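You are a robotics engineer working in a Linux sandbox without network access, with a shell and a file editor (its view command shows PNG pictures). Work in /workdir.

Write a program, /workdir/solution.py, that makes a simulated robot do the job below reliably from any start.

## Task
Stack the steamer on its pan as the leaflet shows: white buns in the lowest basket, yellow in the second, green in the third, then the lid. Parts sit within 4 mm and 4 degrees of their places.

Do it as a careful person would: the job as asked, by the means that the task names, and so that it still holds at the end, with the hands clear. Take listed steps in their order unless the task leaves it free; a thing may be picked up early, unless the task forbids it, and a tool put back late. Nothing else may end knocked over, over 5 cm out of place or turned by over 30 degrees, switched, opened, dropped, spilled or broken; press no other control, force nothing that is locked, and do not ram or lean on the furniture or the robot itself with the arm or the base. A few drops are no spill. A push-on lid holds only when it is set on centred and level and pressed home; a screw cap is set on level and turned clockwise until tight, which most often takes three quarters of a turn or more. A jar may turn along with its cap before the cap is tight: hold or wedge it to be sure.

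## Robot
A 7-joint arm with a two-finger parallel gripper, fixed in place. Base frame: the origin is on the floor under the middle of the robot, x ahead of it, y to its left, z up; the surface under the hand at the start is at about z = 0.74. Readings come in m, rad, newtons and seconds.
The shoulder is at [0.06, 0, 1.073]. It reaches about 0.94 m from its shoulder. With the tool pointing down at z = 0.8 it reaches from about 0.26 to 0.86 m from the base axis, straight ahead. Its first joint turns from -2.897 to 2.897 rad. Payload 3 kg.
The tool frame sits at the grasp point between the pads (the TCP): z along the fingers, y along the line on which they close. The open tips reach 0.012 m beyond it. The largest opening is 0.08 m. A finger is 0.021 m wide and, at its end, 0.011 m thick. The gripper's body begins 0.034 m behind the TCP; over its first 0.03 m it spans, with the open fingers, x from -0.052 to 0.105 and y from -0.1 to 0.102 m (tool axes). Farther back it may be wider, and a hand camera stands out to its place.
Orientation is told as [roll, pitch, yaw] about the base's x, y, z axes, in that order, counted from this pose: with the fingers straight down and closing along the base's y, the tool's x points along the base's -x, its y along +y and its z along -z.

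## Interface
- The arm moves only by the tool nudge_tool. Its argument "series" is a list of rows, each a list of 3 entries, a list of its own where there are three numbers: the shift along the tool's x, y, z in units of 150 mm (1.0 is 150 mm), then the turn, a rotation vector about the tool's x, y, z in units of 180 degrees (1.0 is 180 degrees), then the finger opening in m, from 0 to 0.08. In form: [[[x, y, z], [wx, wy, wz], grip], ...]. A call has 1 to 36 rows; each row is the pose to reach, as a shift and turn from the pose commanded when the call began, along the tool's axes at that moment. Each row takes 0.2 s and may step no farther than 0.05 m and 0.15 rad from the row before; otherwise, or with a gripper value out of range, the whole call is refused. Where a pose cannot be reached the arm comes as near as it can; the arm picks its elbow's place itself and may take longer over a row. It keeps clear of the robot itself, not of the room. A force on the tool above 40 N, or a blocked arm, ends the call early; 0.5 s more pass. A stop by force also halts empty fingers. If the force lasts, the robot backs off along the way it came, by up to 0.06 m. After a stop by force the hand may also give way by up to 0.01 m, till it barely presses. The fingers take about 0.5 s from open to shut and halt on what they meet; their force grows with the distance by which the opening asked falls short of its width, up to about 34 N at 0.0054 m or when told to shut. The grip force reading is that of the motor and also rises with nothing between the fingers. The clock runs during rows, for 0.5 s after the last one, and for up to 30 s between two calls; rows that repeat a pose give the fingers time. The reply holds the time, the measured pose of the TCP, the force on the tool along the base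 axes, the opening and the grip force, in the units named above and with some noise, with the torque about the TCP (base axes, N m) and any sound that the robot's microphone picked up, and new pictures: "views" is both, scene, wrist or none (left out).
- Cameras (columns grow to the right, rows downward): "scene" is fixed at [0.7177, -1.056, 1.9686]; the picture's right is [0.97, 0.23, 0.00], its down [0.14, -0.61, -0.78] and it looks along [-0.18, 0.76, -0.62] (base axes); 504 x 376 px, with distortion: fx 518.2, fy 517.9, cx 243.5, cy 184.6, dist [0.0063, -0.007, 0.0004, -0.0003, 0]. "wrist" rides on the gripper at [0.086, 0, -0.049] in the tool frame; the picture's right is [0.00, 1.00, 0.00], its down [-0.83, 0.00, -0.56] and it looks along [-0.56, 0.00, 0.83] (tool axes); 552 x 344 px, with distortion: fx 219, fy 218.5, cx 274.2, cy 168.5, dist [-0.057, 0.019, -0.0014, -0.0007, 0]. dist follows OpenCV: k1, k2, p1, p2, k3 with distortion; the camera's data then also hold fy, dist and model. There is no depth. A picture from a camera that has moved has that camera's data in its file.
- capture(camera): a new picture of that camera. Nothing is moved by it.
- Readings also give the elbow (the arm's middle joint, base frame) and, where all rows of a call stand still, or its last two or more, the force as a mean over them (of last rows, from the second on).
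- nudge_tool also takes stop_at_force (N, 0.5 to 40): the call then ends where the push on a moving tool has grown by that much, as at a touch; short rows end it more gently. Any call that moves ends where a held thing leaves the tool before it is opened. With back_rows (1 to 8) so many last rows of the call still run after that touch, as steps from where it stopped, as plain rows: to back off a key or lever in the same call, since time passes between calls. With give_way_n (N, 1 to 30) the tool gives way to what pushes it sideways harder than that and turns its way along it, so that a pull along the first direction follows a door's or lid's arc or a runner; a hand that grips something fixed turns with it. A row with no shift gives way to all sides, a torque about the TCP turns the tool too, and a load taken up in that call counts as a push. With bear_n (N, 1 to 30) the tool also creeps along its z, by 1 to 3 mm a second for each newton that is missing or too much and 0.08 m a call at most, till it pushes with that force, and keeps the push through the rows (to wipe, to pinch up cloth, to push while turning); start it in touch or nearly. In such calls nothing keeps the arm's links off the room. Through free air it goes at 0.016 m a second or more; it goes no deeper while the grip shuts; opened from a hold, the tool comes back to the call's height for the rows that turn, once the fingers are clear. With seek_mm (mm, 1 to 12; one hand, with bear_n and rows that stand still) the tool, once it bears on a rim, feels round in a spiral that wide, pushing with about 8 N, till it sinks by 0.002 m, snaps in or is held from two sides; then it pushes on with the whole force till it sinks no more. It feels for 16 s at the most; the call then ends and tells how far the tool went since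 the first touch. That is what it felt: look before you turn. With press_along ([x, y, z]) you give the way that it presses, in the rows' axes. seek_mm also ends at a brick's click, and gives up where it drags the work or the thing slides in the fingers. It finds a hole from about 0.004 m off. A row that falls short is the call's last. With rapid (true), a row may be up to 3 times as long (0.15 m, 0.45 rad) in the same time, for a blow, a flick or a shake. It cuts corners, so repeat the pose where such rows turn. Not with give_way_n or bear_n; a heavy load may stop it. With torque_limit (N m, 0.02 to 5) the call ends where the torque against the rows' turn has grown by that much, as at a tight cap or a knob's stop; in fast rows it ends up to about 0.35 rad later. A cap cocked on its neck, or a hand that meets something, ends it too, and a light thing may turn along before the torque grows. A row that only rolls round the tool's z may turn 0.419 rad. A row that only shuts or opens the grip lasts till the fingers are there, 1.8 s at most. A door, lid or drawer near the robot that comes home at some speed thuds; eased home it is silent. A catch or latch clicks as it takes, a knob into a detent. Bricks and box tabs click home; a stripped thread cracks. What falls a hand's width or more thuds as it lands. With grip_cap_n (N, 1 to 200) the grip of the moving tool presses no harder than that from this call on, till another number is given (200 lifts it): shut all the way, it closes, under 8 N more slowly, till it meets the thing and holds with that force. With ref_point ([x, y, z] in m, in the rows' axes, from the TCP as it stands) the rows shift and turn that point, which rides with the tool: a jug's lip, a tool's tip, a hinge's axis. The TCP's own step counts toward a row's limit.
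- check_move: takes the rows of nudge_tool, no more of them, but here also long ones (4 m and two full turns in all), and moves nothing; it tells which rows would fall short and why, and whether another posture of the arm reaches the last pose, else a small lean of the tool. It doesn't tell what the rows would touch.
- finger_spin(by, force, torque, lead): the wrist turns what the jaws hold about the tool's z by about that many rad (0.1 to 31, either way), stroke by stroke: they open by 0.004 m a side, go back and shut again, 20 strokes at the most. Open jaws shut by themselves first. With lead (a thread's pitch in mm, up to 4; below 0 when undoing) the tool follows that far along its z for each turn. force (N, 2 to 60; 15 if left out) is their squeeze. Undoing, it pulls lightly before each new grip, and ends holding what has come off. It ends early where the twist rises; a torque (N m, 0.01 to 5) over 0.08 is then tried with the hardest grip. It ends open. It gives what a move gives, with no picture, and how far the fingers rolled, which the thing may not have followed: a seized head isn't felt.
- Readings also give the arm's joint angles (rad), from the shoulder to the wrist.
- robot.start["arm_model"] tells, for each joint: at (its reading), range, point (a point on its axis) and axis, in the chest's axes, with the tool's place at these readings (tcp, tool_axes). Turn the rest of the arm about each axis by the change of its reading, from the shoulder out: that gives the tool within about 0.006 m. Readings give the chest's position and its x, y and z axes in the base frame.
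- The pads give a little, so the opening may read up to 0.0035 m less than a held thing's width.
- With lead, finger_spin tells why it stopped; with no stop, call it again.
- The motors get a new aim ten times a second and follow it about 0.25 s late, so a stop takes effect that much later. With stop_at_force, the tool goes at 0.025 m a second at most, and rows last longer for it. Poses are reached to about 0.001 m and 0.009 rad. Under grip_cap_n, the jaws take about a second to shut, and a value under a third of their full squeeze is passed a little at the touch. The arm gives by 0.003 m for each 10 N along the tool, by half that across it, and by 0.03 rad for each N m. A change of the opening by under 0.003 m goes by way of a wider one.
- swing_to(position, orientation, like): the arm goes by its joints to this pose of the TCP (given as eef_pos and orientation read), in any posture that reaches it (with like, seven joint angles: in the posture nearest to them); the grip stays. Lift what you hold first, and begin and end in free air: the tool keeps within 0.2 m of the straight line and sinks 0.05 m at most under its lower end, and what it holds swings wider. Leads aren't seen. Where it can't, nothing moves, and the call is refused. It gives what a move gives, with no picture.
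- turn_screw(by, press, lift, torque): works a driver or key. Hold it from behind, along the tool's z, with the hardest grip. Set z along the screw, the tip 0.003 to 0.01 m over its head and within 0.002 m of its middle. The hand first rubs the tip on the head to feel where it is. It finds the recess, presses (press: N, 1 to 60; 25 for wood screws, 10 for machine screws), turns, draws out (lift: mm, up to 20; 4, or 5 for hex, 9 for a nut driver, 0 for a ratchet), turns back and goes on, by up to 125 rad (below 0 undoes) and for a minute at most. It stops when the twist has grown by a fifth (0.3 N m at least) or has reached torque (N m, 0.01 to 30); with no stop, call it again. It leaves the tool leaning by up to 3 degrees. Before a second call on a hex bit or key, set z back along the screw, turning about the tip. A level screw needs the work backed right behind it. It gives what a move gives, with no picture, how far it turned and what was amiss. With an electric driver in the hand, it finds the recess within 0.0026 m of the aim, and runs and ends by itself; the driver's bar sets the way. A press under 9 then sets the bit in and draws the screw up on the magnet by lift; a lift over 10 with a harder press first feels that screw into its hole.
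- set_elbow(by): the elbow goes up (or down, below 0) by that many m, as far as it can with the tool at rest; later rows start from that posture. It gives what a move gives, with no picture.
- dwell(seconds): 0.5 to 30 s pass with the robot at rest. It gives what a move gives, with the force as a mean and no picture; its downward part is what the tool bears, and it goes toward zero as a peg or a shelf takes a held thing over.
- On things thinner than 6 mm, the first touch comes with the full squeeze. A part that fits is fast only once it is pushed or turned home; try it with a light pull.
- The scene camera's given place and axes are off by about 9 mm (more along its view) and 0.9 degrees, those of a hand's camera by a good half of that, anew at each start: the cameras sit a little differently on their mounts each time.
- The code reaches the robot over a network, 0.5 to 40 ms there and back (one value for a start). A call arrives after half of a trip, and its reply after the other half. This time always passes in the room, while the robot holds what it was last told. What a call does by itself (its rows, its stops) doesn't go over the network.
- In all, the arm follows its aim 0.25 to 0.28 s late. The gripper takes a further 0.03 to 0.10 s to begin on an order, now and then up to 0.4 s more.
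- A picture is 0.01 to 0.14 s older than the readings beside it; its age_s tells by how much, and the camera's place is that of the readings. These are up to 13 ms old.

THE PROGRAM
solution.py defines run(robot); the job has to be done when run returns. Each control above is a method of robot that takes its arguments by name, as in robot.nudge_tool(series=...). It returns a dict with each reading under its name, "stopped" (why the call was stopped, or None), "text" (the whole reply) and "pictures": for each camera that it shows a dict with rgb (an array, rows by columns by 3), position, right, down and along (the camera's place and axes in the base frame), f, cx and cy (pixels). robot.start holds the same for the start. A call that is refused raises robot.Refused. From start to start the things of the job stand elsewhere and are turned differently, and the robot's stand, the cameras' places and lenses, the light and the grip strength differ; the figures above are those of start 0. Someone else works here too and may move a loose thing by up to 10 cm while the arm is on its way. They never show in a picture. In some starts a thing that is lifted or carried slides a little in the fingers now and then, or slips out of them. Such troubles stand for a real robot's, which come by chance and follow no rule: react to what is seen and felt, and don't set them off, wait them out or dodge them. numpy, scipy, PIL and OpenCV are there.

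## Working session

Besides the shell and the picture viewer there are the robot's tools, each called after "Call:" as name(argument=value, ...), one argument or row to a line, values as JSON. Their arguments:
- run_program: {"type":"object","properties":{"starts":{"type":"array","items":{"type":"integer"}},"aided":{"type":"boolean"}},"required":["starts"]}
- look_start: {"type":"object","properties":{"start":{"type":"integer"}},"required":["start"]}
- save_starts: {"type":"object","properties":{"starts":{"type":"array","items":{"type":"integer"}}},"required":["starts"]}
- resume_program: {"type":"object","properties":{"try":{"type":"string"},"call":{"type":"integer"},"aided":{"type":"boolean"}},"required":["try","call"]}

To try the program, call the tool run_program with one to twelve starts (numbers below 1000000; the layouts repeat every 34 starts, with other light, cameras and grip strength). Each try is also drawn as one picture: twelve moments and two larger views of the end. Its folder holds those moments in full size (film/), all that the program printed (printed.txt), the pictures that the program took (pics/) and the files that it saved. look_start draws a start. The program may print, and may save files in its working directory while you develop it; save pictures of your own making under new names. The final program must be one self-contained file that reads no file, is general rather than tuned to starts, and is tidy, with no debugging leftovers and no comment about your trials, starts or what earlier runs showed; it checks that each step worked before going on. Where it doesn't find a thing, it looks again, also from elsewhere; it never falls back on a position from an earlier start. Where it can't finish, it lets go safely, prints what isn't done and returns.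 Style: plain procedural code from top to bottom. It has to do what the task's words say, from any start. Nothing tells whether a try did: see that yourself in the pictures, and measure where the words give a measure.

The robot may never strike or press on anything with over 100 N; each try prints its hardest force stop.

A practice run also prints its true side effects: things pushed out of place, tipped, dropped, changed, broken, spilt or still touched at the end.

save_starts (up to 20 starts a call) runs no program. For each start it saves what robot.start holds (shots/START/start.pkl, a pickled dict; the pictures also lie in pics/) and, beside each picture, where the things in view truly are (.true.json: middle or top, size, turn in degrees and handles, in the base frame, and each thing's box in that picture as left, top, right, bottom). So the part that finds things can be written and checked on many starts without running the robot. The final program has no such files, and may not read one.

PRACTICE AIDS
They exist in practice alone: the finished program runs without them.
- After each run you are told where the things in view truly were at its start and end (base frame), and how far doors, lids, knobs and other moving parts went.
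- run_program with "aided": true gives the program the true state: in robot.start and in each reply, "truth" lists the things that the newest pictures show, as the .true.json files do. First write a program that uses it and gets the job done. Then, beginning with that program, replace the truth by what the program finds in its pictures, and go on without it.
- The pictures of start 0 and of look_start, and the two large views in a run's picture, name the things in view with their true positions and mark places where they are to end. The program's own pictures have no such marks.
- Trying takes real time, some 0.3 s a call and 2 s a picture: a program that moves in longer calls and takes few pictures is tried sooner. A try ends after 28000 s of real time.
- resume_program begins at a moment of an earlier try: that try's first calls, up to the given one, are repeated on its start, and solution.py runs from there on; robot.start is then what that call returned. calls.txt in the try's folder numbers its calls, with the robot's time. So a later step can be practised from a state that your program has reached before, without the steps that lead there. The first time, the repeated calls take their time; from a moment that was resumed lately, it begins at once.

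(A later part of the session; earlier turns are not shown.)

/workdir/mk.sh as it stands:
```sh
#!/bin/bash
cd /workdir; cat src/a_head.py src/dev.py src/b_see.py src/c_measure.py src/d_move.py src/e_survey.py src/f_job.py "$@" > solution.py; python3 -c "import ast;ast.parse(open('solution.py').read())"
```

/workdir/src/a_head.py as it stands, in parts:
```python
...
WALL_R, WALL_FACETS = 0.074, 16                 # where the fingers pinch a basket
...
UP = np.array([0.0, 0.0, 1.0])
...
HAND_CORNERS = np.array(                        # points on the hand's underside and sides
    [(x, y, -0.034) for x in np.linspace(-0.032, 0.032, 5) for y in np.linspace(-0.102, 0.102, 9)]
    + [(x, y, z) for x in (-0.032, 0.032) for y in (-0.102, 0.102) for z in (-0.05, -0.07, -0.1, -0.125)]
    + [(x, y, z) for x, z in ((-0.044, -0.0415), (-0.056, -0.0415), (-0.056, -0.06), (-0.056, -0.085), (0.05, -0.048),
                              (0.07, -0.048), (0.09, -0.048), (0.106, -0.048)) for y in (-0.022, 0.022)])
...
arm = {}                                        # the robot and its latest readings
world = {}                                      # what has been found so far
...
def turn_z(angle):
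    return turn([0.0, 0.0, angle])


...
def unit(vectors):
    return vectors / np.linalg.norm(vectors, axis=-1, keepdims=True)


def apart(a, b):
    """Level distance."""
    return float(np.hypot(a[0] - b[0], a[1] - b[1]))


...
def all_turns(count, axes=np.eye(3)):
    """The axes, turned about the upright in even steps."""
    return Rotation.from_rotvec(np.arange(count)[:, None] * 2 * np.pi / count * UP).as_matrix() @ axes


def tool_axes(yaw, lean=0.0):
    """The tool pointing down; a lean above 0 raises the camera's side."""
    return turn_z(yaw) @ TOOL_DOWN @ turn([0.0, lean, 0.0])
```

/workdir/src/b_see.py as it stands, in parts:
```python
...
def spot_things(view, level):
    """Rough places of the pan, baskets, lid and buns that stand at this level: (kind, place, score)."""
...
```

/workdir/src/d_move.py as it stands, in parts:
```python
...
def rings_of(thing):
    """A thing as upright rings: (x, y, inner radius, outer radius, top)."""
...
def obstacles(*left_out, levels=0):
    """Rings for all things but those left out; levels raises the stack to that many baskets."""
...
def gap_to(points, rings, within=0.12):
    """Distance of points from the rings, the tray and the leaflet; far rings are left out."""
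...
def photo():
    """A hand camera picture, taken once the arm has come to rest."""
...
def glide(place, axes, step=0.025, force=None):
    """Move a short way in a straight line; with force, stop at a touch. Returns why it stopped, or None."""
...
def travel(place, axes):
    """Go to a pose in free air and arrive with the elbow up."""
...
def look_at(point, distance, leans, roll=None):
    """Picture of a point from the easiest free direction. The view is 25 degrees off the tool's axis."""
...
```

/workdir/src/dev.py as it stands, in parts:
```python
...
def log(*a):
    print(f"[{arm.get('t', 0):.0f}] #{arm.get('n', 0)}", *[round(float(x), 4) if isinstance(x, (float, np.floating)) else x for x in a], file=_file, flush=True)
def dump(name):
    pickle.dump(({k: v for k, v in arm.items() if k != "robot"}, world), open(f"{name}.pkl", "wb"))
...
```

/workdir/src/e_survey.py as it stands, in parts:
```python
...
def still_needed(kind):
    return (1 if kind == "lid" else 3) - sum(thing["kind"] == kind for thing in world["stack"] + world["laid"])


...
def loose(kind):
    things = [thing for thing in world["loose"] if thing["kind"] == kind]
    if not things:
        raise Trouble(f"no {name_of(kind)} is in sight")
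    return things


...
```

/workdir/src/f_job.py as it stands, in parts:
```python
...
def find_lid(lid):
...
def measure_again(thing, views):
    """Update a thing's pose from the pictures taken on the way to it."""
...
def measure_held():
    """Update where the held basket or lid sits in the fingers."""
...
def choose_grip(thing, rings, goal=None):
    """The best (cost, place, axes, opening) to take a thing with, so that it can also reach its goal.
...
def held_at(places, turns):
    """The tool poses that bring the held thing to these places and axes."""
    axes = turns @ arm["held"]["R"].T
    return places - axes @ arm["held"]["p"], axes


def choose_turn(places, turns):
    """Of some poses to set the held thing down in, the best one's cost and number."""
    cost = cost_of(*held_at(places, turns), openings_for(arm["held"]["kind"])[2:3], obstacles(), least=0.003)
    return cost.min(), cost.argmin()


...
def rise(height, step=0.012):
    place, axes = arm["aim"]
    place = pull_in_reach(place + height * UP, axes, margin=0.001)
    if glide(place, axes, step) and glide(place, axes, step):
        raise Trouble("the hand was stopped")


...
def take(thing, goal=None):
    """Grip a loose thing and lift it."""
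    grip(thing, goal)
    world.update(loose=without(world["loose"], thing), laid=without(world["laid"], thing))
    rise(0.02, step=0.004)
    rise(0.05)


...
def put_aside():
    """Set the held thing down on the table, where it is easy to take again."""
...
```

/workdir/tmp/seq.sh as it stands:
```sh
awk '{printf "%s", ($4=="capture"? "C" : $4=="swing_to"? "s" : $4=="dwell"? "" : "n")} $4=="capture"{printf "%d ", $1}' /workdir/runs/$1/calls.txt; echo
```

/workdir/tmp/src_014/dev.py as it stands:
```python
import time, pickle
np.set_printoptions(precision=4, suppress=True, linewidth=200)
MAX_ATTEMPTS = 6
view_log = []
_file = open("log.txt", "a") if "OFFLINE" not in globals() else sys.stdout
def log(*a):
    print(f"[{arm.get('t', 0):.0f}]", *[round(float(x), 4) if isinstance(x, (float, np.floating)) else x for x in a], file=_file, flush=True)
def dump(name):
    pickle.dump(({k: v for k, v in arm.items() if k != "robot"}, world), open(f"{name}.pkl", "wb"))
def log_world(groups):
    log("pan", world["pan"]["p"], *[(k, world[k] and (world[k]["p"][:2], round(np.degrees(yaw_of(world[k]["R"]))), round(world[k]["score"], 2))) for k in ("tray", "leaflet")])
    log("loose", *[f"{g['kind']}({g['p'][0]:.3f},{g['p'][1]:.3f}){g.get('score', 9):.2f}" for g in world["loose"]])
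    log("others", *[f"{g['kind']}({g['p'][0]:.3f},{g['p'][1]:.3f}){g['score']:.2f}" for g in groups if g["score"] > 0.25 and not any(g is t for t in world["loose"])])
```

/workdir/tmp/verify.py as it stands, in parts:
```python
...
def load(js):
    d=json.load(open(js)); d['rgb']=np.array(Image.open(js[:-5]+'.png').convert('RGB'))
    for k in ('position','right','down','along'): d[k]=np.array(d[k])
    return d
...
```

```bash
cd /workdir && python3 tmp/verify.py 055 274:0.292,0.384,-1 275:0.41,0.297,-45 277:0.445,0.191,-45 278:0.438,0.164,-51 279:0.21,0.443,-46 280:0.23,0.4,0 281:0.289,0.399,-5 282:0.188,0.425,-46 283:0.291,0.39,-1 284:0.233,0.386,3 285:0.284,0.374,-44 2>&1 | tail -14 | cut -c1-160
bash tmp/seq.sh 055_start283 | cut -c1-1500
```

```text
274 w 0.5 0.9 0.5 | y 1.0 0.6 0.6 | g 0.7 0.8 1.2
275 w 0.9 1.2 1.2 | y 0.6 0.3 0.6 | g 0.8 0.7 0.5
277 w 1.1 0.6 0.4 | y 0.3 0.6 0.3 | g 0.9 0.4 0.7
278 w 1.3 2.0 1.2 | y 0.6 1.0 1.6 | g 1.1 0.3 1.2
279 w 1.3 1.5 1.2 | y 0.3 2.0 1.4 | g 1.1 2.6 1.0
280 w 0.9 0.8 0.5 | y 0.9 0.7 0.3 | g 0.2 0.4 0.2
281 w 1.7 1.5 1.2 | y 1.4 0.3 1.1 | g 0.7 1.5 0.5
282 w 1.3 0.2 0.7 | y 0.2 0.8 0.3 | g 1.1 1.5 0.5
283 w 1.4 0.9 1.0 | y 0.7 1.5 0.7 | g 1.1 0.8 0.4
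284 w 0.5 0.8 0.9 | y 0.6 1.0 0.9 | g 0.5 0.6 0.6
285 w 0.8 0.9 1.1 | y 0.2 1.7 0.4 | g 2.0 0.8 0.9
sC3 sC6 sC9 sC12 sC15 sC18 sC21 sC24 sC27 ssC31 sC34 sC37 sC40 sC43 sC46 nnssC52 sC55 sC58 sC61 sC64 sC67 sC70 ssC74 ssssC80 sssC85 sC88 sC91 sC94 sC97 sC100 ssC104 sC107 nnnnnssnnnsC120 ssC124 sC127 sC130 sC133 sC136 sC139 sC142 ssC146 sC149 sC152 ssC156 ssC160 nnnnnsC168 nnnnnnnnsC179 ssC183 sC186 nnnC191 nnsssnnnnnnnnsC207 sssC212 sC215 nnnC220 nnssnnnnnnnnsC235 ssC239 sC242 nnnC247 nnsssnnnnnnnnsC263 ssC267 ssC271 sC274 nnnnnsssC284 nnnnnnnnsC295 ssC299 nnnC304 nnssnnnnnnnnsC319 sssC324 sC327 nnnC332 nnssssnnnnnnnnsC349 sssC354 sC357 nnnC362 nnssssnnnnnnnnssC380 nnnC385 nnsssnnnnnnnnsC401 sssC406 ssC410 sC413 nnnnnnssC423 sC426 ssC430 sC433 sC436 sC439 sC442 sC445 sC448 ssC452 sC455 sC458 nnnnnsssC468 nnnnnnnnsC479 ssC483 nnnC488 nnsssnnnnnnnnsC504 ssssC510 sC513 nnnC518 nnsssnnnnnnnnsC534 sssC539 sC542 nnnC547 nnsssnnnnnnnnsC563 ssC567 sC570 nnnnnssC579 nnnnnsC587 nnnnnnssC597 nnnnnnnnsC608 sC611 sC614 sC617 sC620 sC623 sC626 sC629 sC632 ssC636 sC639 nnnnnsssC649 nnnnnnnnsC660 snnnnnnnsC671 
```

View /workdir/tmp/a.png

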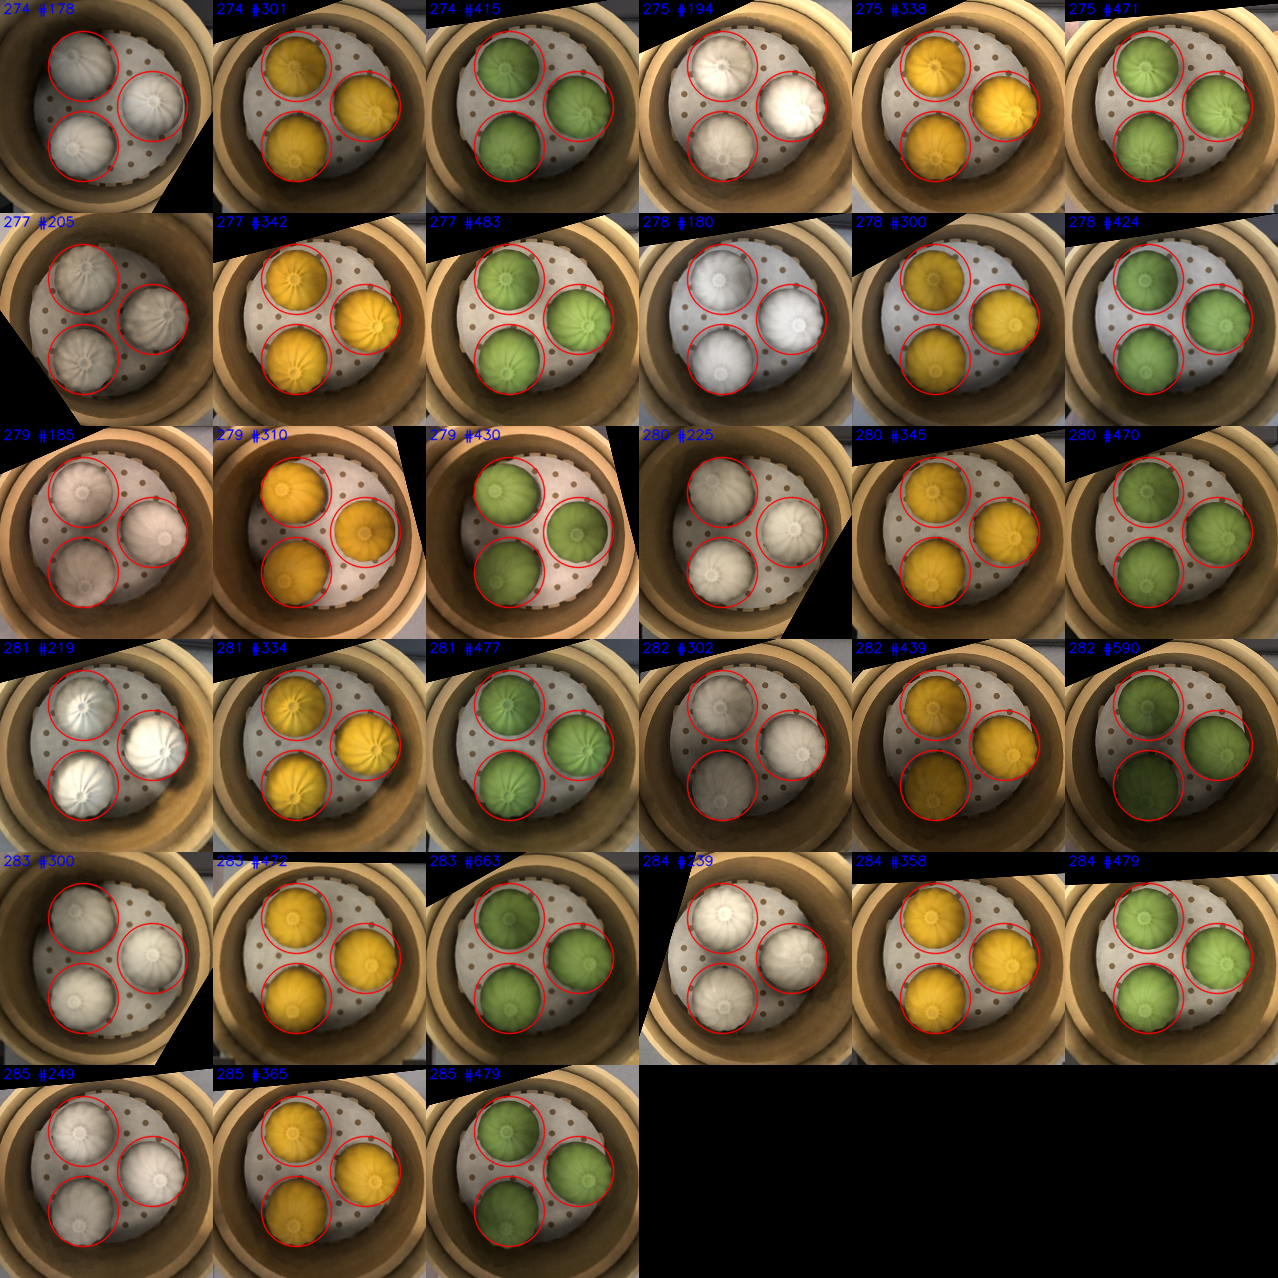

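View /workdir/runs/055_start276/film.png

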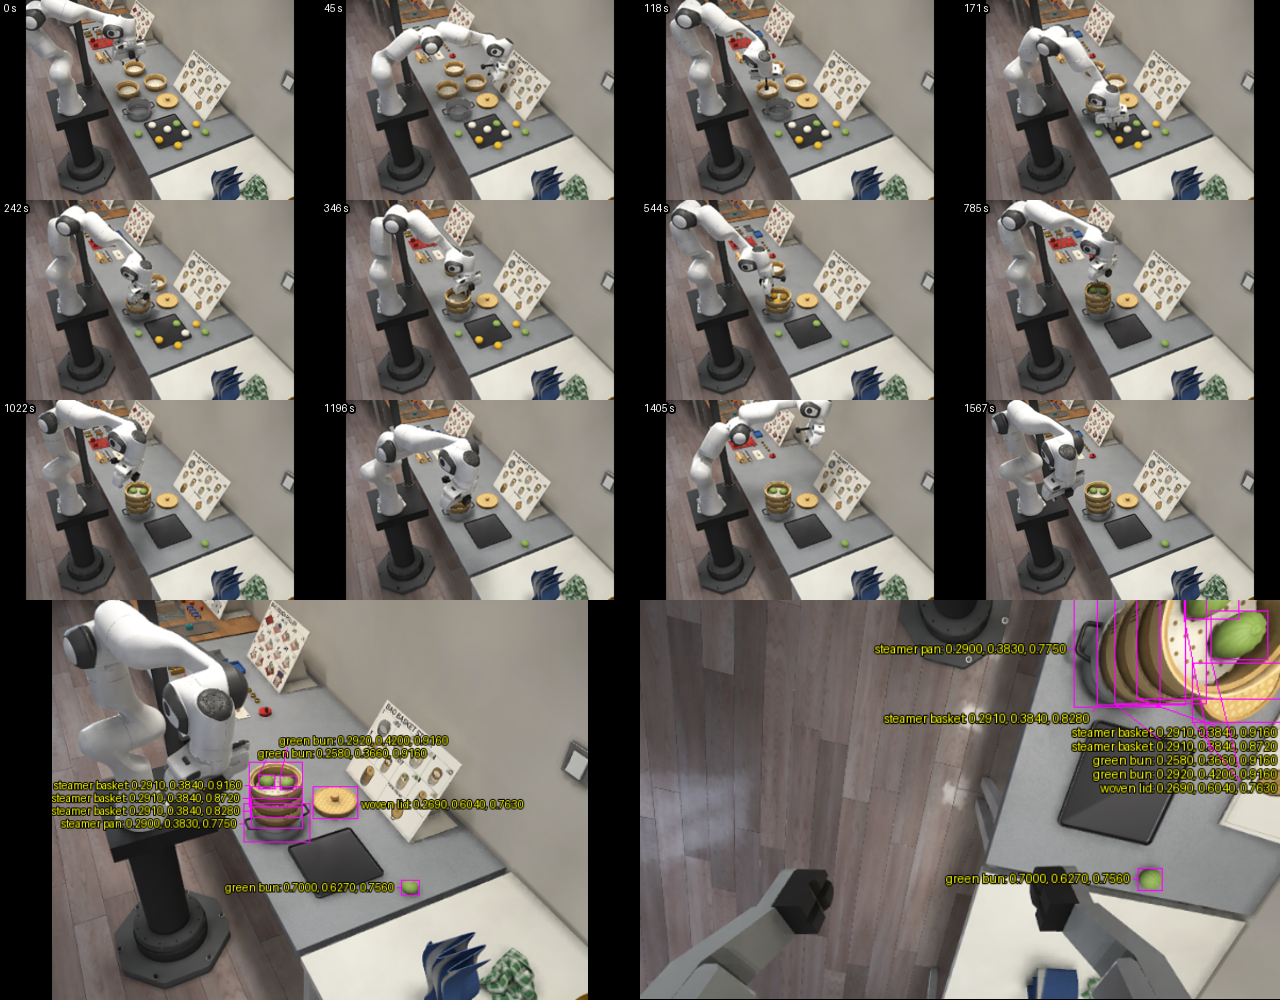

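```bash
cd /workdir && cat > tmp/exp8.py <<'EOF'


_grips_for = grips_for
def grips_for(thing):
    if thing["kind"] != "lid":
        return _grips_for(thing)
    sides = all_turns(36)
    grips = [([0, 0, 0.040], 0.7, 0)]
    return (np.concatenate([sides @ o for o, _, _ in grips]), np.concatenate([sides @ tool_axes(0, l) for _, l, _ in grips]),
            np.outer([c for _, _, c in grips], np.ones(36)))

def next_step():
    bun = max(loose("green"), key=lambda b: apart(b["p"], arm["shoulder"]))
    view = look_at(bun["p"] + 0.016 * UP, 0.2, (0.6, 0.42, 0.2))
    measure_again(bun, [view])
    lid = loose("lid")[0]
    find_lid(lid)
    way = unit((arm["shoulder"] - bun["p"]) * [1, 1, 0])
    take(lid)
    measure_held()
    turns = all_turns(72)
    for d in (0.0, 0.03, 0.045, 0.055, 0.063, 0.07):
        place = bun["p"] + d * way + 0.045 * UP
        cost, i = choose_turn(place, turns)
        tool, pose = held_at(place, turns[i])
        travel(tool + 0.03 * UP, pose)
        glide(tool - 0.008 * UP, pose, step=0.004, force=3)
        s = glide(tool - 0.04 * UP, pose, step=0.001, force=2)
        log("PROBE", d, cost, "lid bottom over table", arm["p"][2] - tool[2] + 0.045, bool(s))
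        photo(); arm["robot"].capture(camera="scene")
        rise(0.04, step=0.005)
        measure_held()
    place = bun["p"] + 0.03 * way + 0.045 * UP
    cost, i = choose_turn(place, turns)
    tool, pose = held_at(place, turns[i])
    travel(tool + 0.03 * UP, pose)
    glide(tool - 0.008 * UP, pose, step=0.004, force=3)
    glide(tool - 0.04 * UP, pose, step=0.001, force=2)
    r = arm["robot"].dwell(seconds=0.5); log("force", r["contact_force"])
    s = glide(arm["p"] + 0.025 * way, pose, step=0.002, force=6)
    r = arm["robot"].dwell(seconds=0.5); log("drawn", s, r["contact_force"])
    rise(0.05, step=0.005)
    measure_held()
    put_aside()
    view = look_at(bun["p"] + 0.016 * UP, 0.25, (0.6, 0.42, 0.2))
    log("AFTER", bun["p"], [(k, p) for k, p, _ in spot_things(view, world["table"]) if k == "green"])
    world["laid"].append({"kind": "lid", "p": np.array([2, 2, 0.74]), "R": np.eye(3)})
EOF
./mk.sh tmp/exp8.py
```

```text
(no output)
```

Call:
run_program(
  starts=[276],
  aided=true,
)

```text
start 276: the program ran to its end; ended at 219 s after 144 calls; force stops 0; side effects: none; picture: runs/056_start276/film.png
truly, at the start (base frame, m): steamer pan middle [0.29, 0.383, 0.775], turned -2.0 degrees; steamer basket middle [0.06, 0.395, 0.766], turned 10.0 degrees; white bun middle [0.44, 0.41, 0.76], turned 0.0 degrees; white bun middle [0.51, 0.479, 0.76], turned 50.0 degrees; white bun middle [0.585, 0.563, 0.76], turned 151.0 degrees; steamer basket middle [-0.17, 0.541, 0.766], turned -131.0 degrees; yellow bun middle [0.566, 0.396, 0.76], turned 59.0 degrees; yellow bun middle [0.648, 0.478, 0.756], turned 120.0 degrees; yellow bun middle [0.545, 0.664, 0.756], turned 76.0 degrees; steamer basket middle [0.064, 0.608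, 0.766], turned 177.0 degrees; green bun middle [0.466, 0.308, 0.756], turned -54.0 degrees; green bun middle [0.625, 0.679, 0.756], turned -110.0 degrees; green bun middle [0.492, 0.554, 0.76], turned 1.0 degrees; woven lid middle [0.269, 0.604, 0.763], turned -7.0 degrees
truly, at the end (base frame, m): steamer pan middle [0.29, 0.383, 0.775], turned -2.0 degrees; steamer basket middle [0.06, 0.395, 0.766], turned 10.0 degrees; white bun middle [0.44, 0.41, 0.76], turned 0.0 degrees; white bun middle [0.51, 0.479, 0.76], turned 50.0 degrees; white bun middle [0.582, 0.545, 0.76], turned 161.0 degrees; steamer basket middle [-0.17, 0.541, 0.766], turned -131.0 degrees; yellow bun middle [0.566, 0.396, 0.76], turned 59.0 degrees; yellow bun middle [0.648, 0.478, 0.756], turned 120.0 degrees; steamer basket middle [0.064, 0.608, 0.766], turned 177.0 degrees; green bun middle [0.466, 0.308, 0.756], turned -54.0 degrees; green bun middle [0.666, 0.709, 0.756], turned -110.0 degrees; green bun middle [0.489, 0.551, 0.76], turned 2.0 degrees; woven lid middle [0.538, 0.652, 0.775], turned -125.0 degrees
truly, parts that move: light switch rocker turns from -7 (shut) to 7 (open) degrees: -7 at the start, -7 to -7 on the way, -7 at the end
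Looking again: the arm was held up.
Looking again: there is no free spot for the lid.
Looking again: there is no free spot for the lid.
Looking again: there is no free spot for the lid.
Looking again: there is no free spot for the lid.
Looking again: there is no free spot for the lid.
Looking again: there is no free spot for the lid.
Looking again: there is no free spot for the lid.
Looking again: there is no free spot for the lid.
Looking again: there is no free spot for the lid.
Looking again: there is no free spot for the lid.
Looking again: there is no free spot for the lid.
Looking again: there is no free spot for the lid.
Looking again: there is no free spot for the lid.
Looking again: there is no free spot for the lid.
Looking again: there is no free spot for the lid.
Looking again: there is no free spot for the lid.
Looking again: there is no free spot for the lid.
Not done. Not in place: 3 basket(s), 1 lid(s), 3 green bun(s), 3 yellow bun(s), 3 white bun(s).
```

```bash
cd /workdir && grep -v -E "liner|others|no free spot" runs/056_start276/log.txt | sed -n '6,70p' | cut -c1-210
```

```text
[82] #48 seen green [0.6254 0.6785 0.7398] moved [0.0008 0.0029 0.    ] [(1.0, 0.58)]
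[90] #54 lid [0.2691 0.6036 0.7398] 0.0 1.0
[90] #54 grip lid 0.5324 [0.   0.   0.04] 10.0 40.107 0.05
[94] #57 lid [0.2691 0.6036 0.7398] 0.0 1.0
[94] #57 seen lid [0.2691 0.6036 0.7398] moved [0.0001 0.0001 0.    ] [(1.0, 0.58)]
[101] #60 closed 0.0283 [-0.0002  0.0003  0.0008]
[106] #64 lid [0.268  0.6036 0.8087] 0.4335 1.0
[106] #64 held lid [-0.0002  0.0005 -0.0001] [ 0.3247 -0.2681  0.4815]
[106] #64 way 5 0.005 0.3651 [[0.268, 0.604, 0.896], [0.268, 0.604, 0.896], [0.501, 0.528, 0.902], [0.626, 0.679, 0.896], [0.626, 0.679, 0.856]]
[121] #71 stopped stopped in row 21: the force on the tool changed by as much as was asked; the commanded po [0.626  0.6794 0.7981] [-0.1, -0.4, 0.9] 2
[121] #71 PROBE 0.0 0.7298 lid bottom over table 0.0175 True
[126] #77 lid [0.623  0.678  0.7967] 4.8199 1.0
[126] #77 held lid [-0.0021 -0.     -0.0018] [-0.8495  4.5562  0.1064]
[135] #80 stopped stopped in row 18: the force on the tool changed by as much as was asked; the commanded po [0.6052 0.6555 0.803 ] [0.1, 0.1, 1.2] 2
[135] #80 PROBE 0.03 0.584 lid bottom over table 0.0223 True
[140] #86 lid [0.6005 0.6529 0.8024] 7.3989 1.0
[140] #86 held lid [-0.0034 -0.0003 -0.0044] [-1.4246  7.2305 -0.5017]
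[146] #89 stopped stopped in row 5: the force on the tool changed by as much as was asked; the commanded pos [0.5964 0.6441 0.8146] [0.2, -0.7, -0.1] 2
[146] #89 PROBE 0.045 0.5599 lid bottom over table 0.0343 True
[151] #95 lid [0.5971 0.6438 0.8143] 1.6259 0.975
[151] #95 held lid [0.0004 0.0001 0.0004] [-0.0339  1.3655  0.5026]
[157] #98 stopped stopped in row 3: the force on the tool changed by as much as was asked; the commanded pos [0.5884 0.6371 0.8167] [-0.4, 0.1, 0.4] 2
[157] #98 PROBE 0.055 0.4957 lid bottom over table 0.0365 True
[162] #104 lid [0.5882 0.6365 0.8164] 1.3954 0.975
[162] #104 held lid [-0.0003  0.0002 -0.0003] [ 0.5336 -1.2048 -0.3122]
[167] #107 stopped stopped in row 3: the force on the tool changed by as much as was asked; the commanded pos [0.585  0.6309 0.8163] [0.0, 0.1, 0.4] 2
[167] #107 PROBE 0.063 0.4862 lid bottom over table 0.036 True
[172] #113 lid [0.5854 0.6296 0.8162] 1.3077 0.95
[172] #113 held lid [ 0.0002 -0.0003 -0.    ] [-0.5813  0.2383  0.0608]
[178] #116 stopped stopped in row 4: the force on the tool changed by as much as was asked; the commanded pos [0.5798 0.6242 0.8159] [-0.1, 0.3, -0.9] 2
[178] #116 PROBE 0.07 0.4879 lid bottom over table 0.0357 True
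[182] #122 lid [0.5804 0.6255 0.8154] 1.6764 0.925
[182] #122 held lid [ 0.0006 -0.0003  0.0004] [-0.9594  0.5018  0.1214]
[190] #125 stopped stopped in row 12: the force on the tool changed by as much as was asked; the commanded po [0.6047 0.6545 0.8079] [1.3, -0.2, 1.5] 2
[190] #126 force [-0.4, 0.3, 0.3]
[195] #128 drawn None [-0.4, -0.2, 1.4]
[200] #131 lid [0.5894 0.6365 0.8165] 3.2714 1.0
[200] #131 held lid [-0.0013 -0.0002 -0.0015] [-0.7472  2.9622 -0.0277]
[200] #131 aside 0.8642 [0.2699 0.6028 0.7398]
[200] #131 way 5 0.005 0.3205 [[0.593, 0.637, 0.981], [0.593, 0.637, 0.981], [0.271, 0.605, 0.977], [0.271, 0.605, 0.977], [0.271, 0.605, 0.845]]
[205] #133 REFUSED it found no way there; nothing moved [1.0316 0.9523 0.     0.936  0.6133 2.0261 0.7487]
[205] #133 TROUBLE the arm was held up
[209] #136 stopped stopped in row 16: the force on the tool changed by as much as was asked; the commanded po [0.5352 0.5757 0.8483] [1.3, -0.3, -0.6] 3
```

View /workdir/runs/056_start276/film.png

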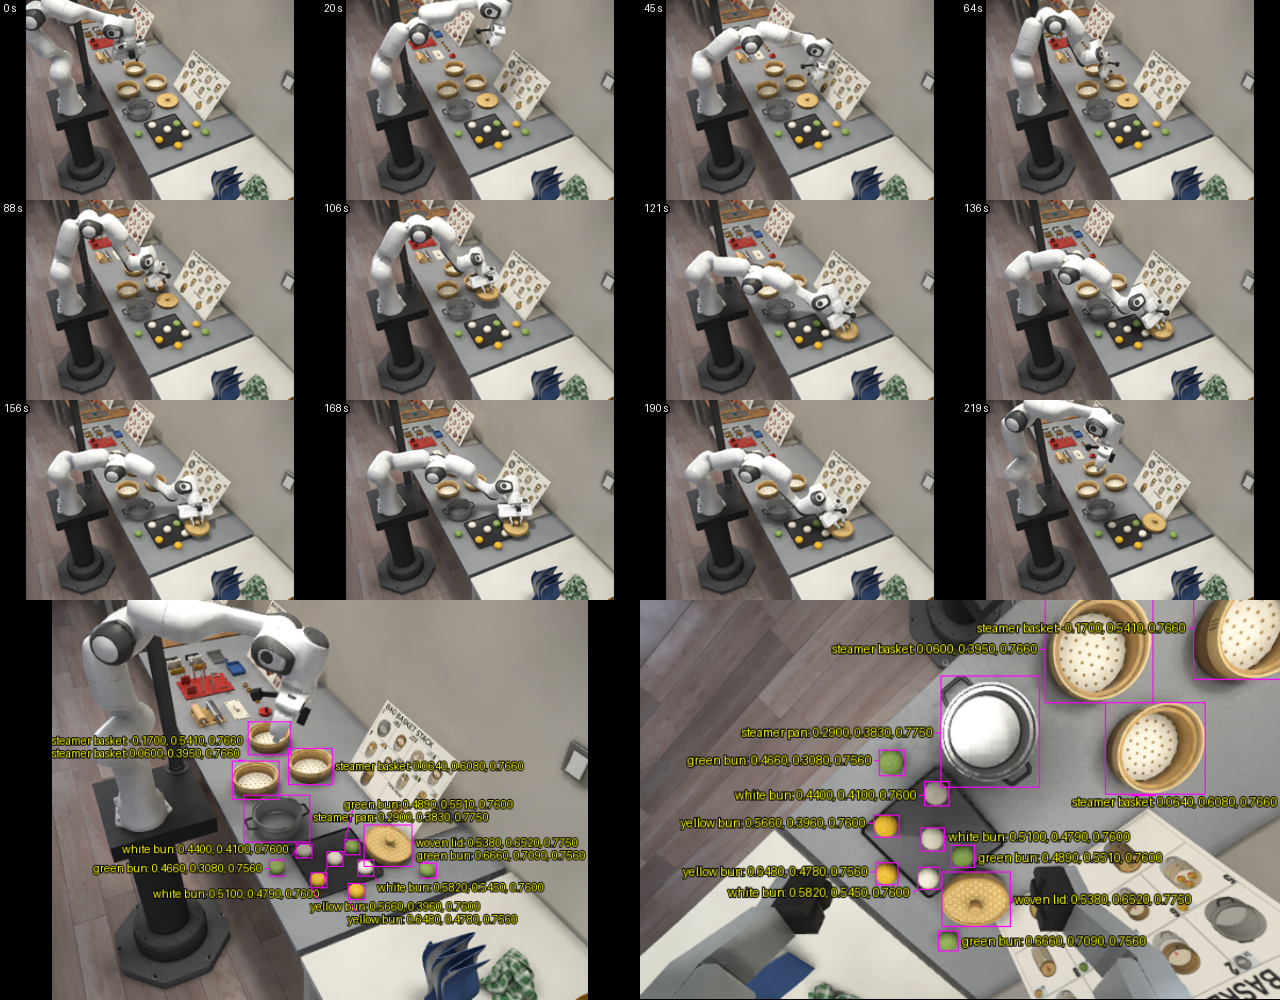

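```bash
cd /workdir && cat > tmp/exp8.py <<'EOF'


_grips_for, _next_step = grips_for, next_step
def grips_for(thing):
    if thing["kind"] != "lid":
        return _grips_for(thing)
    sides = all_turns(36)
    grips = [([0, 0, 0.040], 0.7, 0)]
    return (np.concatenate([sides @ o for o, _, _ in grips]), np.concatenate([sides @ tool_axes(0, l) for _, l, _ in grips]),
            np.outer([c for _, _, c in grips], np.ones(36)))

def true_bun():
    arm["robot"].capture(camera="scene")
    t = arm.get("truth") or []
    t = t["things"] if isinstance(t, dict) else t
    return [(x.get("name"), x.get("centre") or x.get("middle"), x.get("tilt")) for x in t if "bun" in str(x.get("name")) and "tray" not in str(x.get("name")) and (x.get("centre") or x.get("middle"))[2] < 0.8]

def next_step():
    if still_needed("green") > 1:
        return _next_step()
    dump("state"); log("STATE")
    bun = loose("green")[0]
    view = look_at(bun["p"] + 0.016 * UP, 0.2, (0.6, 0.42, 0.2))
    measure_again(bun, [view])
    lid = loose("lid")[0]
    find_lid(lid)
    way = unit((arm["shoulder"] - bun["p"]) * [1, 1, 0])
    take(lid)
    measure_held()
    turns = all_turns(72)
    cost, i = choose_turn(bun["p"] + 0.045 * UP, turns)
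    log("TRUE", true_bun())
    for d in (0.0, 0.03, 0.045, 0.055, 0.063, 0.07):
        place = bun["p"] + d * way + 0.045 * UP
        tool, pose = held_at(place, turns[i])
        travel(tool + 0.03 * UP, pose)
        glide(tool - 0.008 * UP, pose, step=0.004, force=3)
        s = glide(tool - 0.04 * UP, pose, step=0.001, force=2)
        log("PROBE", d, cost, "lid bottom over table", arm["p"][2] - tool[2] + 0.045, bool(s))
        rise(0.06, step=0.005)
        measure_held()
        log("TRUE", true_bun())
    place = bun["p"] + 0.03 * way + 0.045 * UP
    tool, pose = held_at(place, turns[i])
    travel(tool + 0.03 * UP, pose)
    glide(tool - 0.008 * UP, pose, step=0.004, force=3)
    glide(tool - 0.04 * UP, pose, step=0.001, force=2)
    s = glide(arm["p"] + 0.05 * way + 0.003 * UP, pose, step=0.002, force=6)
    r = arm["robot"].dwell(seconds=0.5); log("drawn", s, r["contact_force"])
    rise(0.07, step=0.005)
    measure_held()
    log("TRUE", true_bun())
    put_aside()
    log("TRUE", true_bun())
    world["laid"].append({"kind": "lid", "p": np.array([2, 2, 0.74]), "R": np.eye(3)})
EOF
./mk.sh tmp/exp8.py; python3 - <<'EOF'
import json,glob
f=sorted(glob.glob('/workdir/shots/4/pics/*scene.true.json')+glob.glob('/workdir/shots/4/*scene.true.json'))
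d=json.load(open(f[0])); print(type(d)); print(str(d)[:900])
EOF
```

```text
<class 'dict'>
{'time_s': 0.0, 'things': [{'name': 'steamer pan', 'centre': [0.29, 0.383, 0.775], 'size': [0.163, 0.219, 0.07], 'yaw': -2.0, 'tilt': 0, 'foot_top_z': [0.74, 0.81], 'box': [181, 182, 249, 221]}, {'name': 'steamer basket', 'centre': [0.06, 0.396, 0.766], 'size': [0.163, 0.163, 0.052], 'yaw': 10.0, 'tilt': 0, 'foot_top_z': [0.74, 0.792], 'box': [176, 166, 223, 195]}, {'name': 'white bun', 'centre': [0.44, 0.41, 0.76], 'size': [0.049, 0.049, 0.032], 'yaw': 0.0, 'tilt': 0, 'foot_top_z': [0.744, 0.776], 'box': [232, 218, 248, 231]}, {'name': 'white bun', 'centre': [0.51, 0.48, 0.76], 'size': [0.049, 0.049, 0.032], 'yaw': 50.0, 'tilt': 0, 'foot_top_z': [0.744, 0.776], 'box': [263, 224, 280, 238]}, {'name': 'white bun', 'centre': [0.585, 0.563, 0.76], 'size': [0.049, 0.049, 0.032], 'yaw': 151.0, 'tilt': 0, 'foot_top_z': [0.744, 0.776], 'box': [301, 230, 318, 244]}, {'name': 'steamer basket', 'c
```

Call:
run_program(
  starts=[276],
  aided=true,
)

```text
start 276: the program ran to its end; ended at 882 s after 492 calls; force stops 0; side effects: none; picture: runs/057_start276/film.png
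truly, at the start (base frame, m): steamer pan middle [0.29, 0.383, 0.775], turned -2.0 degrees; steamer basket middle [0.06, 0.395, 0.766], turned 10.0 degrees; white bun middle [0.44, 0.41, 0.76], turned 0.0 degrees; white bun middle [0.51, 0.479, 0.76], turned 50.0 degrees; white bun middle [0.585, 0.563, 0.76], turned 151.0 degrees; steamer basket middle [-0.17, 0.541, 0.766], turned -131.0 degrees; yellow bun middle [0.566, 0.396, 0.76], turned 59.0 degrees; yellow bun middle [0.648, 0.478, 0.756], turned 120.0 degrees; yellow bun middle [0.545, 0.664, 0.756], turned 76.0 degrees; steamer basket middle [0.064, 0.608, 0.766], turned 177.0 degrees; green bun middle [0.466, 0.308, 0.756], turned -54.0 degrees; green bun middle [0.625, 0.679, 0.756], turned -110.0 degrees; green bun middle [0.492, 0.554, 0.76], turned 1.0 degrees; woven lid middle [0.269, 0.604, 0.763], turned -7.0 degrees
truly, at the end (base frame, m): steamer pan middle [0.29, 0.383, 0.775], turned -2.0 degrees; steamer basket middle [0.291, 0.383, 0.828], turned -1.0 degrees; steamer basket middle [0.291, 0.383, 0.916], turned 178.0 degrees; steamer basket middle [0.291, 0.384, 0.872], turned 179.0 degrees; green bun middle [-0.054, 0.524, 0.756], turned -10.0 degrees; green bun middle [0.258, 0.366, 0.916], turned 117.0 degrees; green bun middle [0.291, 0.419, 0.916], turned -11.0 degrees; woven lid middle [0.159, 0.557, 0.763], turned 0.0 degrees
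Not done. Not in place: 1 green bun(s).
```

```bash
cd /workdir; grep -v -E "liner|others|no free spot" runs/057_start276/log.txt | sed -n '/STATE/,$p' | cut -c1-170
```

```text
[726] #406 STATE
[731] #410 seen green [-0.059   0.5556  0.74  ] moved [-0.0003  0.      0.    ] [(1.0, 0.5)]
[735] #413 lid [0.2689 0.6039 0.74  ] 0.0 1.0
[735] #413 grip lid 0.5701 [0.   0.   0.04] -140.0 40.107 0.05
[739] #416 lid [0.2691 0.6037 0.74  ] 0.0 1.0
[739] #416 seen lid [0.2691 0.6037 0.74  ] moved [ 0.0002 -0.0002  0.    ] [(1.0, 0.5)]
[746] #419 closed 0.0285 [-0.0001  0.0005 -0.0009]
[751] #423 lid [0.2692 0.6034 0.81  ] 0.3934 1.0
[751] #423 held lid [-0.0002  0.0003 -0.    ] [-0.2973  0.2082 -0.1738]
[751] #424 TRUE [('green bun', [-0.059, 0.556, 0.756], 0)]
[751] #424 way 1 0.005 0.3318 [[-0.059, 0.555, 0.854]]
[763] #427 stopped stopped in row 22: the force on the tool changed by as much as was asked; the commanded po [-0.0591  0.556   0.796 ] [0.3, 1.2, 0.2] 2
[763] #427 PROBE 0.0 0.5664 lid bottom over table 0.0168 True
[767] #430 lid [-0.0586  0.5556  0.8171] 0.734 1.0
[767] #430 held lid [ 0. -0. -0.] [ 0.2963 -0.0394  0.0823]
[767] #431 TRUE [('green bun', [-0.059, 0.556, 0.756], 0)]
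[777] #434 stopped stopped in row 22: the force on the tool changed by as much as was asked; the commanded po [-0.0525  0.5265  0.796 ] [0.0, -0.1, -0.3] 2
[777] #434 PROBE 0.03 0.5664 lid bottom over table 0.0168 True
[781] #437 lid [-0.0525  0.5253  0.8173] 0.7443 1.0
[781] #437 held lid [0.     0.     0.0001] [-0.0057 -0.1388  0.3293]
[781] #438 TRUE [('green bun', [-0.059, 0.556, 0.756], 0)]
[790] #441 stopped stopped in row 23: the force on the tool changed by as much as was asked; the commanded po [-0.0498  0.5118  0.7961] [-0.6, -1.1, 1.2] 2
[790] #441 PROBE 0.045 0.5664 lid bottom over table 0.0168 True
[795] #444 lid [-0.0493  0.5118  0.8157] 0.959 1.0
[795] #444 held lid [-0.0001  0.0001 -0.0001] [-0.3693  0.0751 -0.0534]
[795] #445 TRUE [('green bun', [-0.059, 0.556, 0.756], 0)]
[804] #448 stopped stopped in row 23: the force on the tool changed by as much as was asked; the commanded po [-0.0473  0.5012  0.7952] [0.4, 0.3, -0.2] 2
[804] #448 PROBE 0.055 0.5664 lid bottom over table 0.0159 True
[808] #451 lid [-0.0466  0.5032  0.8165] 1.6669 1.0
[808] #451 held lid [-0.0004 -0.0001 -0.0004] [ 0.8256 -0.7881 -0.3579]
[808] #452 TRUE [('green bun', [-0.058, 0.547, 0.756], 0)]
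[818] #455 stopped stopped in row 23: the force on the tool changed by as much as was asked; the commanded po [-0.0454  0.4942  0.7956] [0.2, 0.4, 0.6] 2
[818] #455 PROBE 0.063 0.5664 lid bottom over table 0.0164 True
[822] #458 lid [-0.0453  0.4934  0.8171] 1.2127 1.0
[822] #458 held lid [-0.0003 -0.     -0.0003] [ 0.3677 -0.263   0.1547]
[822] #459 TRUE [('green bun', [-0.056, 0.539, 0.756], 0)]
[831] #462 stopped stopped in row 23: the force on the tool changed by as much as was asked; the commanded po [-0.0446  0.4868  0.7956] [0.7, 0.1, -0.2] 2
[831] #462 PROBE 0.07 0.5664 lid bottom over table 0.0164 True
[836] #465 lid [-0.0453  0.4881  0.8163] 1.2676 1.0
[836] #465 held lid [-0.0001 -0.     -0.0001] [ 0.3104 -0.3446 -0.2601]
[836] #466 TRUE [('green bun', [-0.055, 0.532, 0.756], 0)]
[845] #469 stopped stopped in row 23: the force on the tool changed by as much as was asked; the commanded po [-0.0525  0.5261  0.7961] [0.5, 0.0, 0.1] 2
[851] #471 drawn None [0.2, -0.2, -0.8]
[857] #474 lid [-0.0424  0.477   0.83  ] 1.2464 1.0
[857] #474 held lid [-0.  0. -0.] [0.0023 0.0568 0.215 ]
[857] #475 TRUE [('green bun', [-0.054, 0.524, 0.756], 0)]
[857] #475 aside 0.5632 [0.1593 0.5571 0.74  ]
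[857] #475 way 1 0.005 0.217 [[0.159, 0.557, 0.844]]
[860] #478 lid [0.1596 0.5573 0.8054] 1.3286 1.0
[860] #478 held lid [ 0.     -0.0001 -0.0001] [-0.0228 -0.0462 -0.2075]
[868] #482 stopped stopped in row 6: the force on the tool changed by as much as was asked; the commanded pos [0.1594 0.5573 0.7789] [-0.7, 0.2, 0.5] 2
[868] #482 touch [ 0.0001  0.0003 -0.0003]
[875] #487 TRUE [('green bun', [-0.054, 0.524, 0.756], 0)]
```

```bash
cd /workdir; cat > tmp/w2.py <<'EOF'
exec(open('/workdir/tmp/common.py').read())
import json
R={'basket':[], 'lid':[], 'bun':[]}
for s in range(34):
    f=glob.glob(f'/workdir/shots/{s}/**/*scene.true.json',recursive=True)[0]
    for t in json.load(open(f))['things']:
        for k in R:
            if t['name'].endswith(k): R[k].append((round(apart(t['centre'],arm['shoulder']),3),s,t['centre'][:2]))
for k in R: print(k, sorted(R[k],reverse=True)[:8])
arm.update(joints=np.array([.8,0,0,2.2,0,.9,0]),held=None); world['pan']={'kind':'pan','p':np.array([.235,.401,.74]),'R':turn_z(np.pi/2)}
world['area']=[np.array([-.05,.8])]
_g=grips_for
for leans in ((0,.2),(0,.2,.35),(0,.2,.35,.45)):
    def grips_for(thing):
        sides = all_turns(WALL_FACETS, turn_z(np.pi / WALL_FACETS))
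        grips = [([0, side * WALL_R, 0.039], lean, 4 * lean) for side in (-1, 1) for lean in leans]
        return (np.concatenate([sides @ offset for offset, _, _ in grips]),np.concatenate([sides @ tool_axes(0, lean) for _, lean, _ in grips]),np.outer([cost for _, _, cost in grips], np.ones(len(sides))))
    out=[]
    for yaw in (0,.1,.2,.3):
        m=0
        for r in np.arange(.85,.95,.002):
            b={'kind':'basket','p':np.r_[.06+r*np.cos(1.3),r*np.sin(1.3),.74],'R':turn_z(yaw)}
            if np.isfinite(choose_grip(b,obstacles())[0]): m=r
        out.append(round(m,3))
    b={'kind':'basket','p':np.array([0,0,.74]),'R':np.eye(3)}
    o,a,_=grips_for(b); i=16*(len(leans)-1)
    pts=b['p']+o[i]+HAND_CORNERS@a[i].T
    print(leans,out,'hand-basket gap',gap_to(pts,np.array(rings_of(b))*[1,1,0,1,1]-[0,0,1,0,0]).min().round(4))
EOF
python3 tmp/w2.py 2>&1 | cut -c1-330
```

```text
basket [(0.852, 29, [0.102, 0.851]), (0.814, 10, [-0.075, 0.803]), (0.811, 22, [0.062, 0.811]), (0.808, 0, [0.036, 0.808]), (0.803, 33, [0.084, 0.803]), (0.799, 28, [0.037, 0.799]), (0.79, 22, [0.338, 0.74]), (0.785, 33, [0.33, 0.737])]
lid [(0.736, 28, [0.498, 0.591]), (0.733, 22, [0.51, 0.578]), (0.719, 30, [0.566, 0.511]), (0.711, 33, [0.476, 0.576]), (0.705, 17, [0.244, 0.681]), (0.69, 29, [0.428, 0.584]), (0.688, 31, [0.706, 0.237]), (0.685, 21, [0.515, 0.512])]
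bun [(0.885, 31, [0.937, -0.116]), (0.883, 4, [0.625, 0.679]), (0.88, 11, [0.622, 0.677]), (0.875, 18, [0.634, 0.66]), (0.869, 9, [0.566, 0.707]), (0.868, 20, [0.926, 0.057]), (0.864, 32, [0.647, 0.634]), (0.861, 1, [0.644, -0.632])]
(0, 0.2) [np.float64(0.88), np.float64(0.88), np.float64(0.878), np.float64(0.88)] hand-basket gap 0.014
(0, 0.2, 0.35) [np.float64(0.89), np.float64(0.892), np.float64(0.892), np.float64(0.892)] hand-basket gap 0.0075
(0, 0.2, 0.35, 0.45) [np.float64(0.9), np.float64(0.9), np.float64(0.9), np.float64(0.902)] hand-basket gap 0.0037
```

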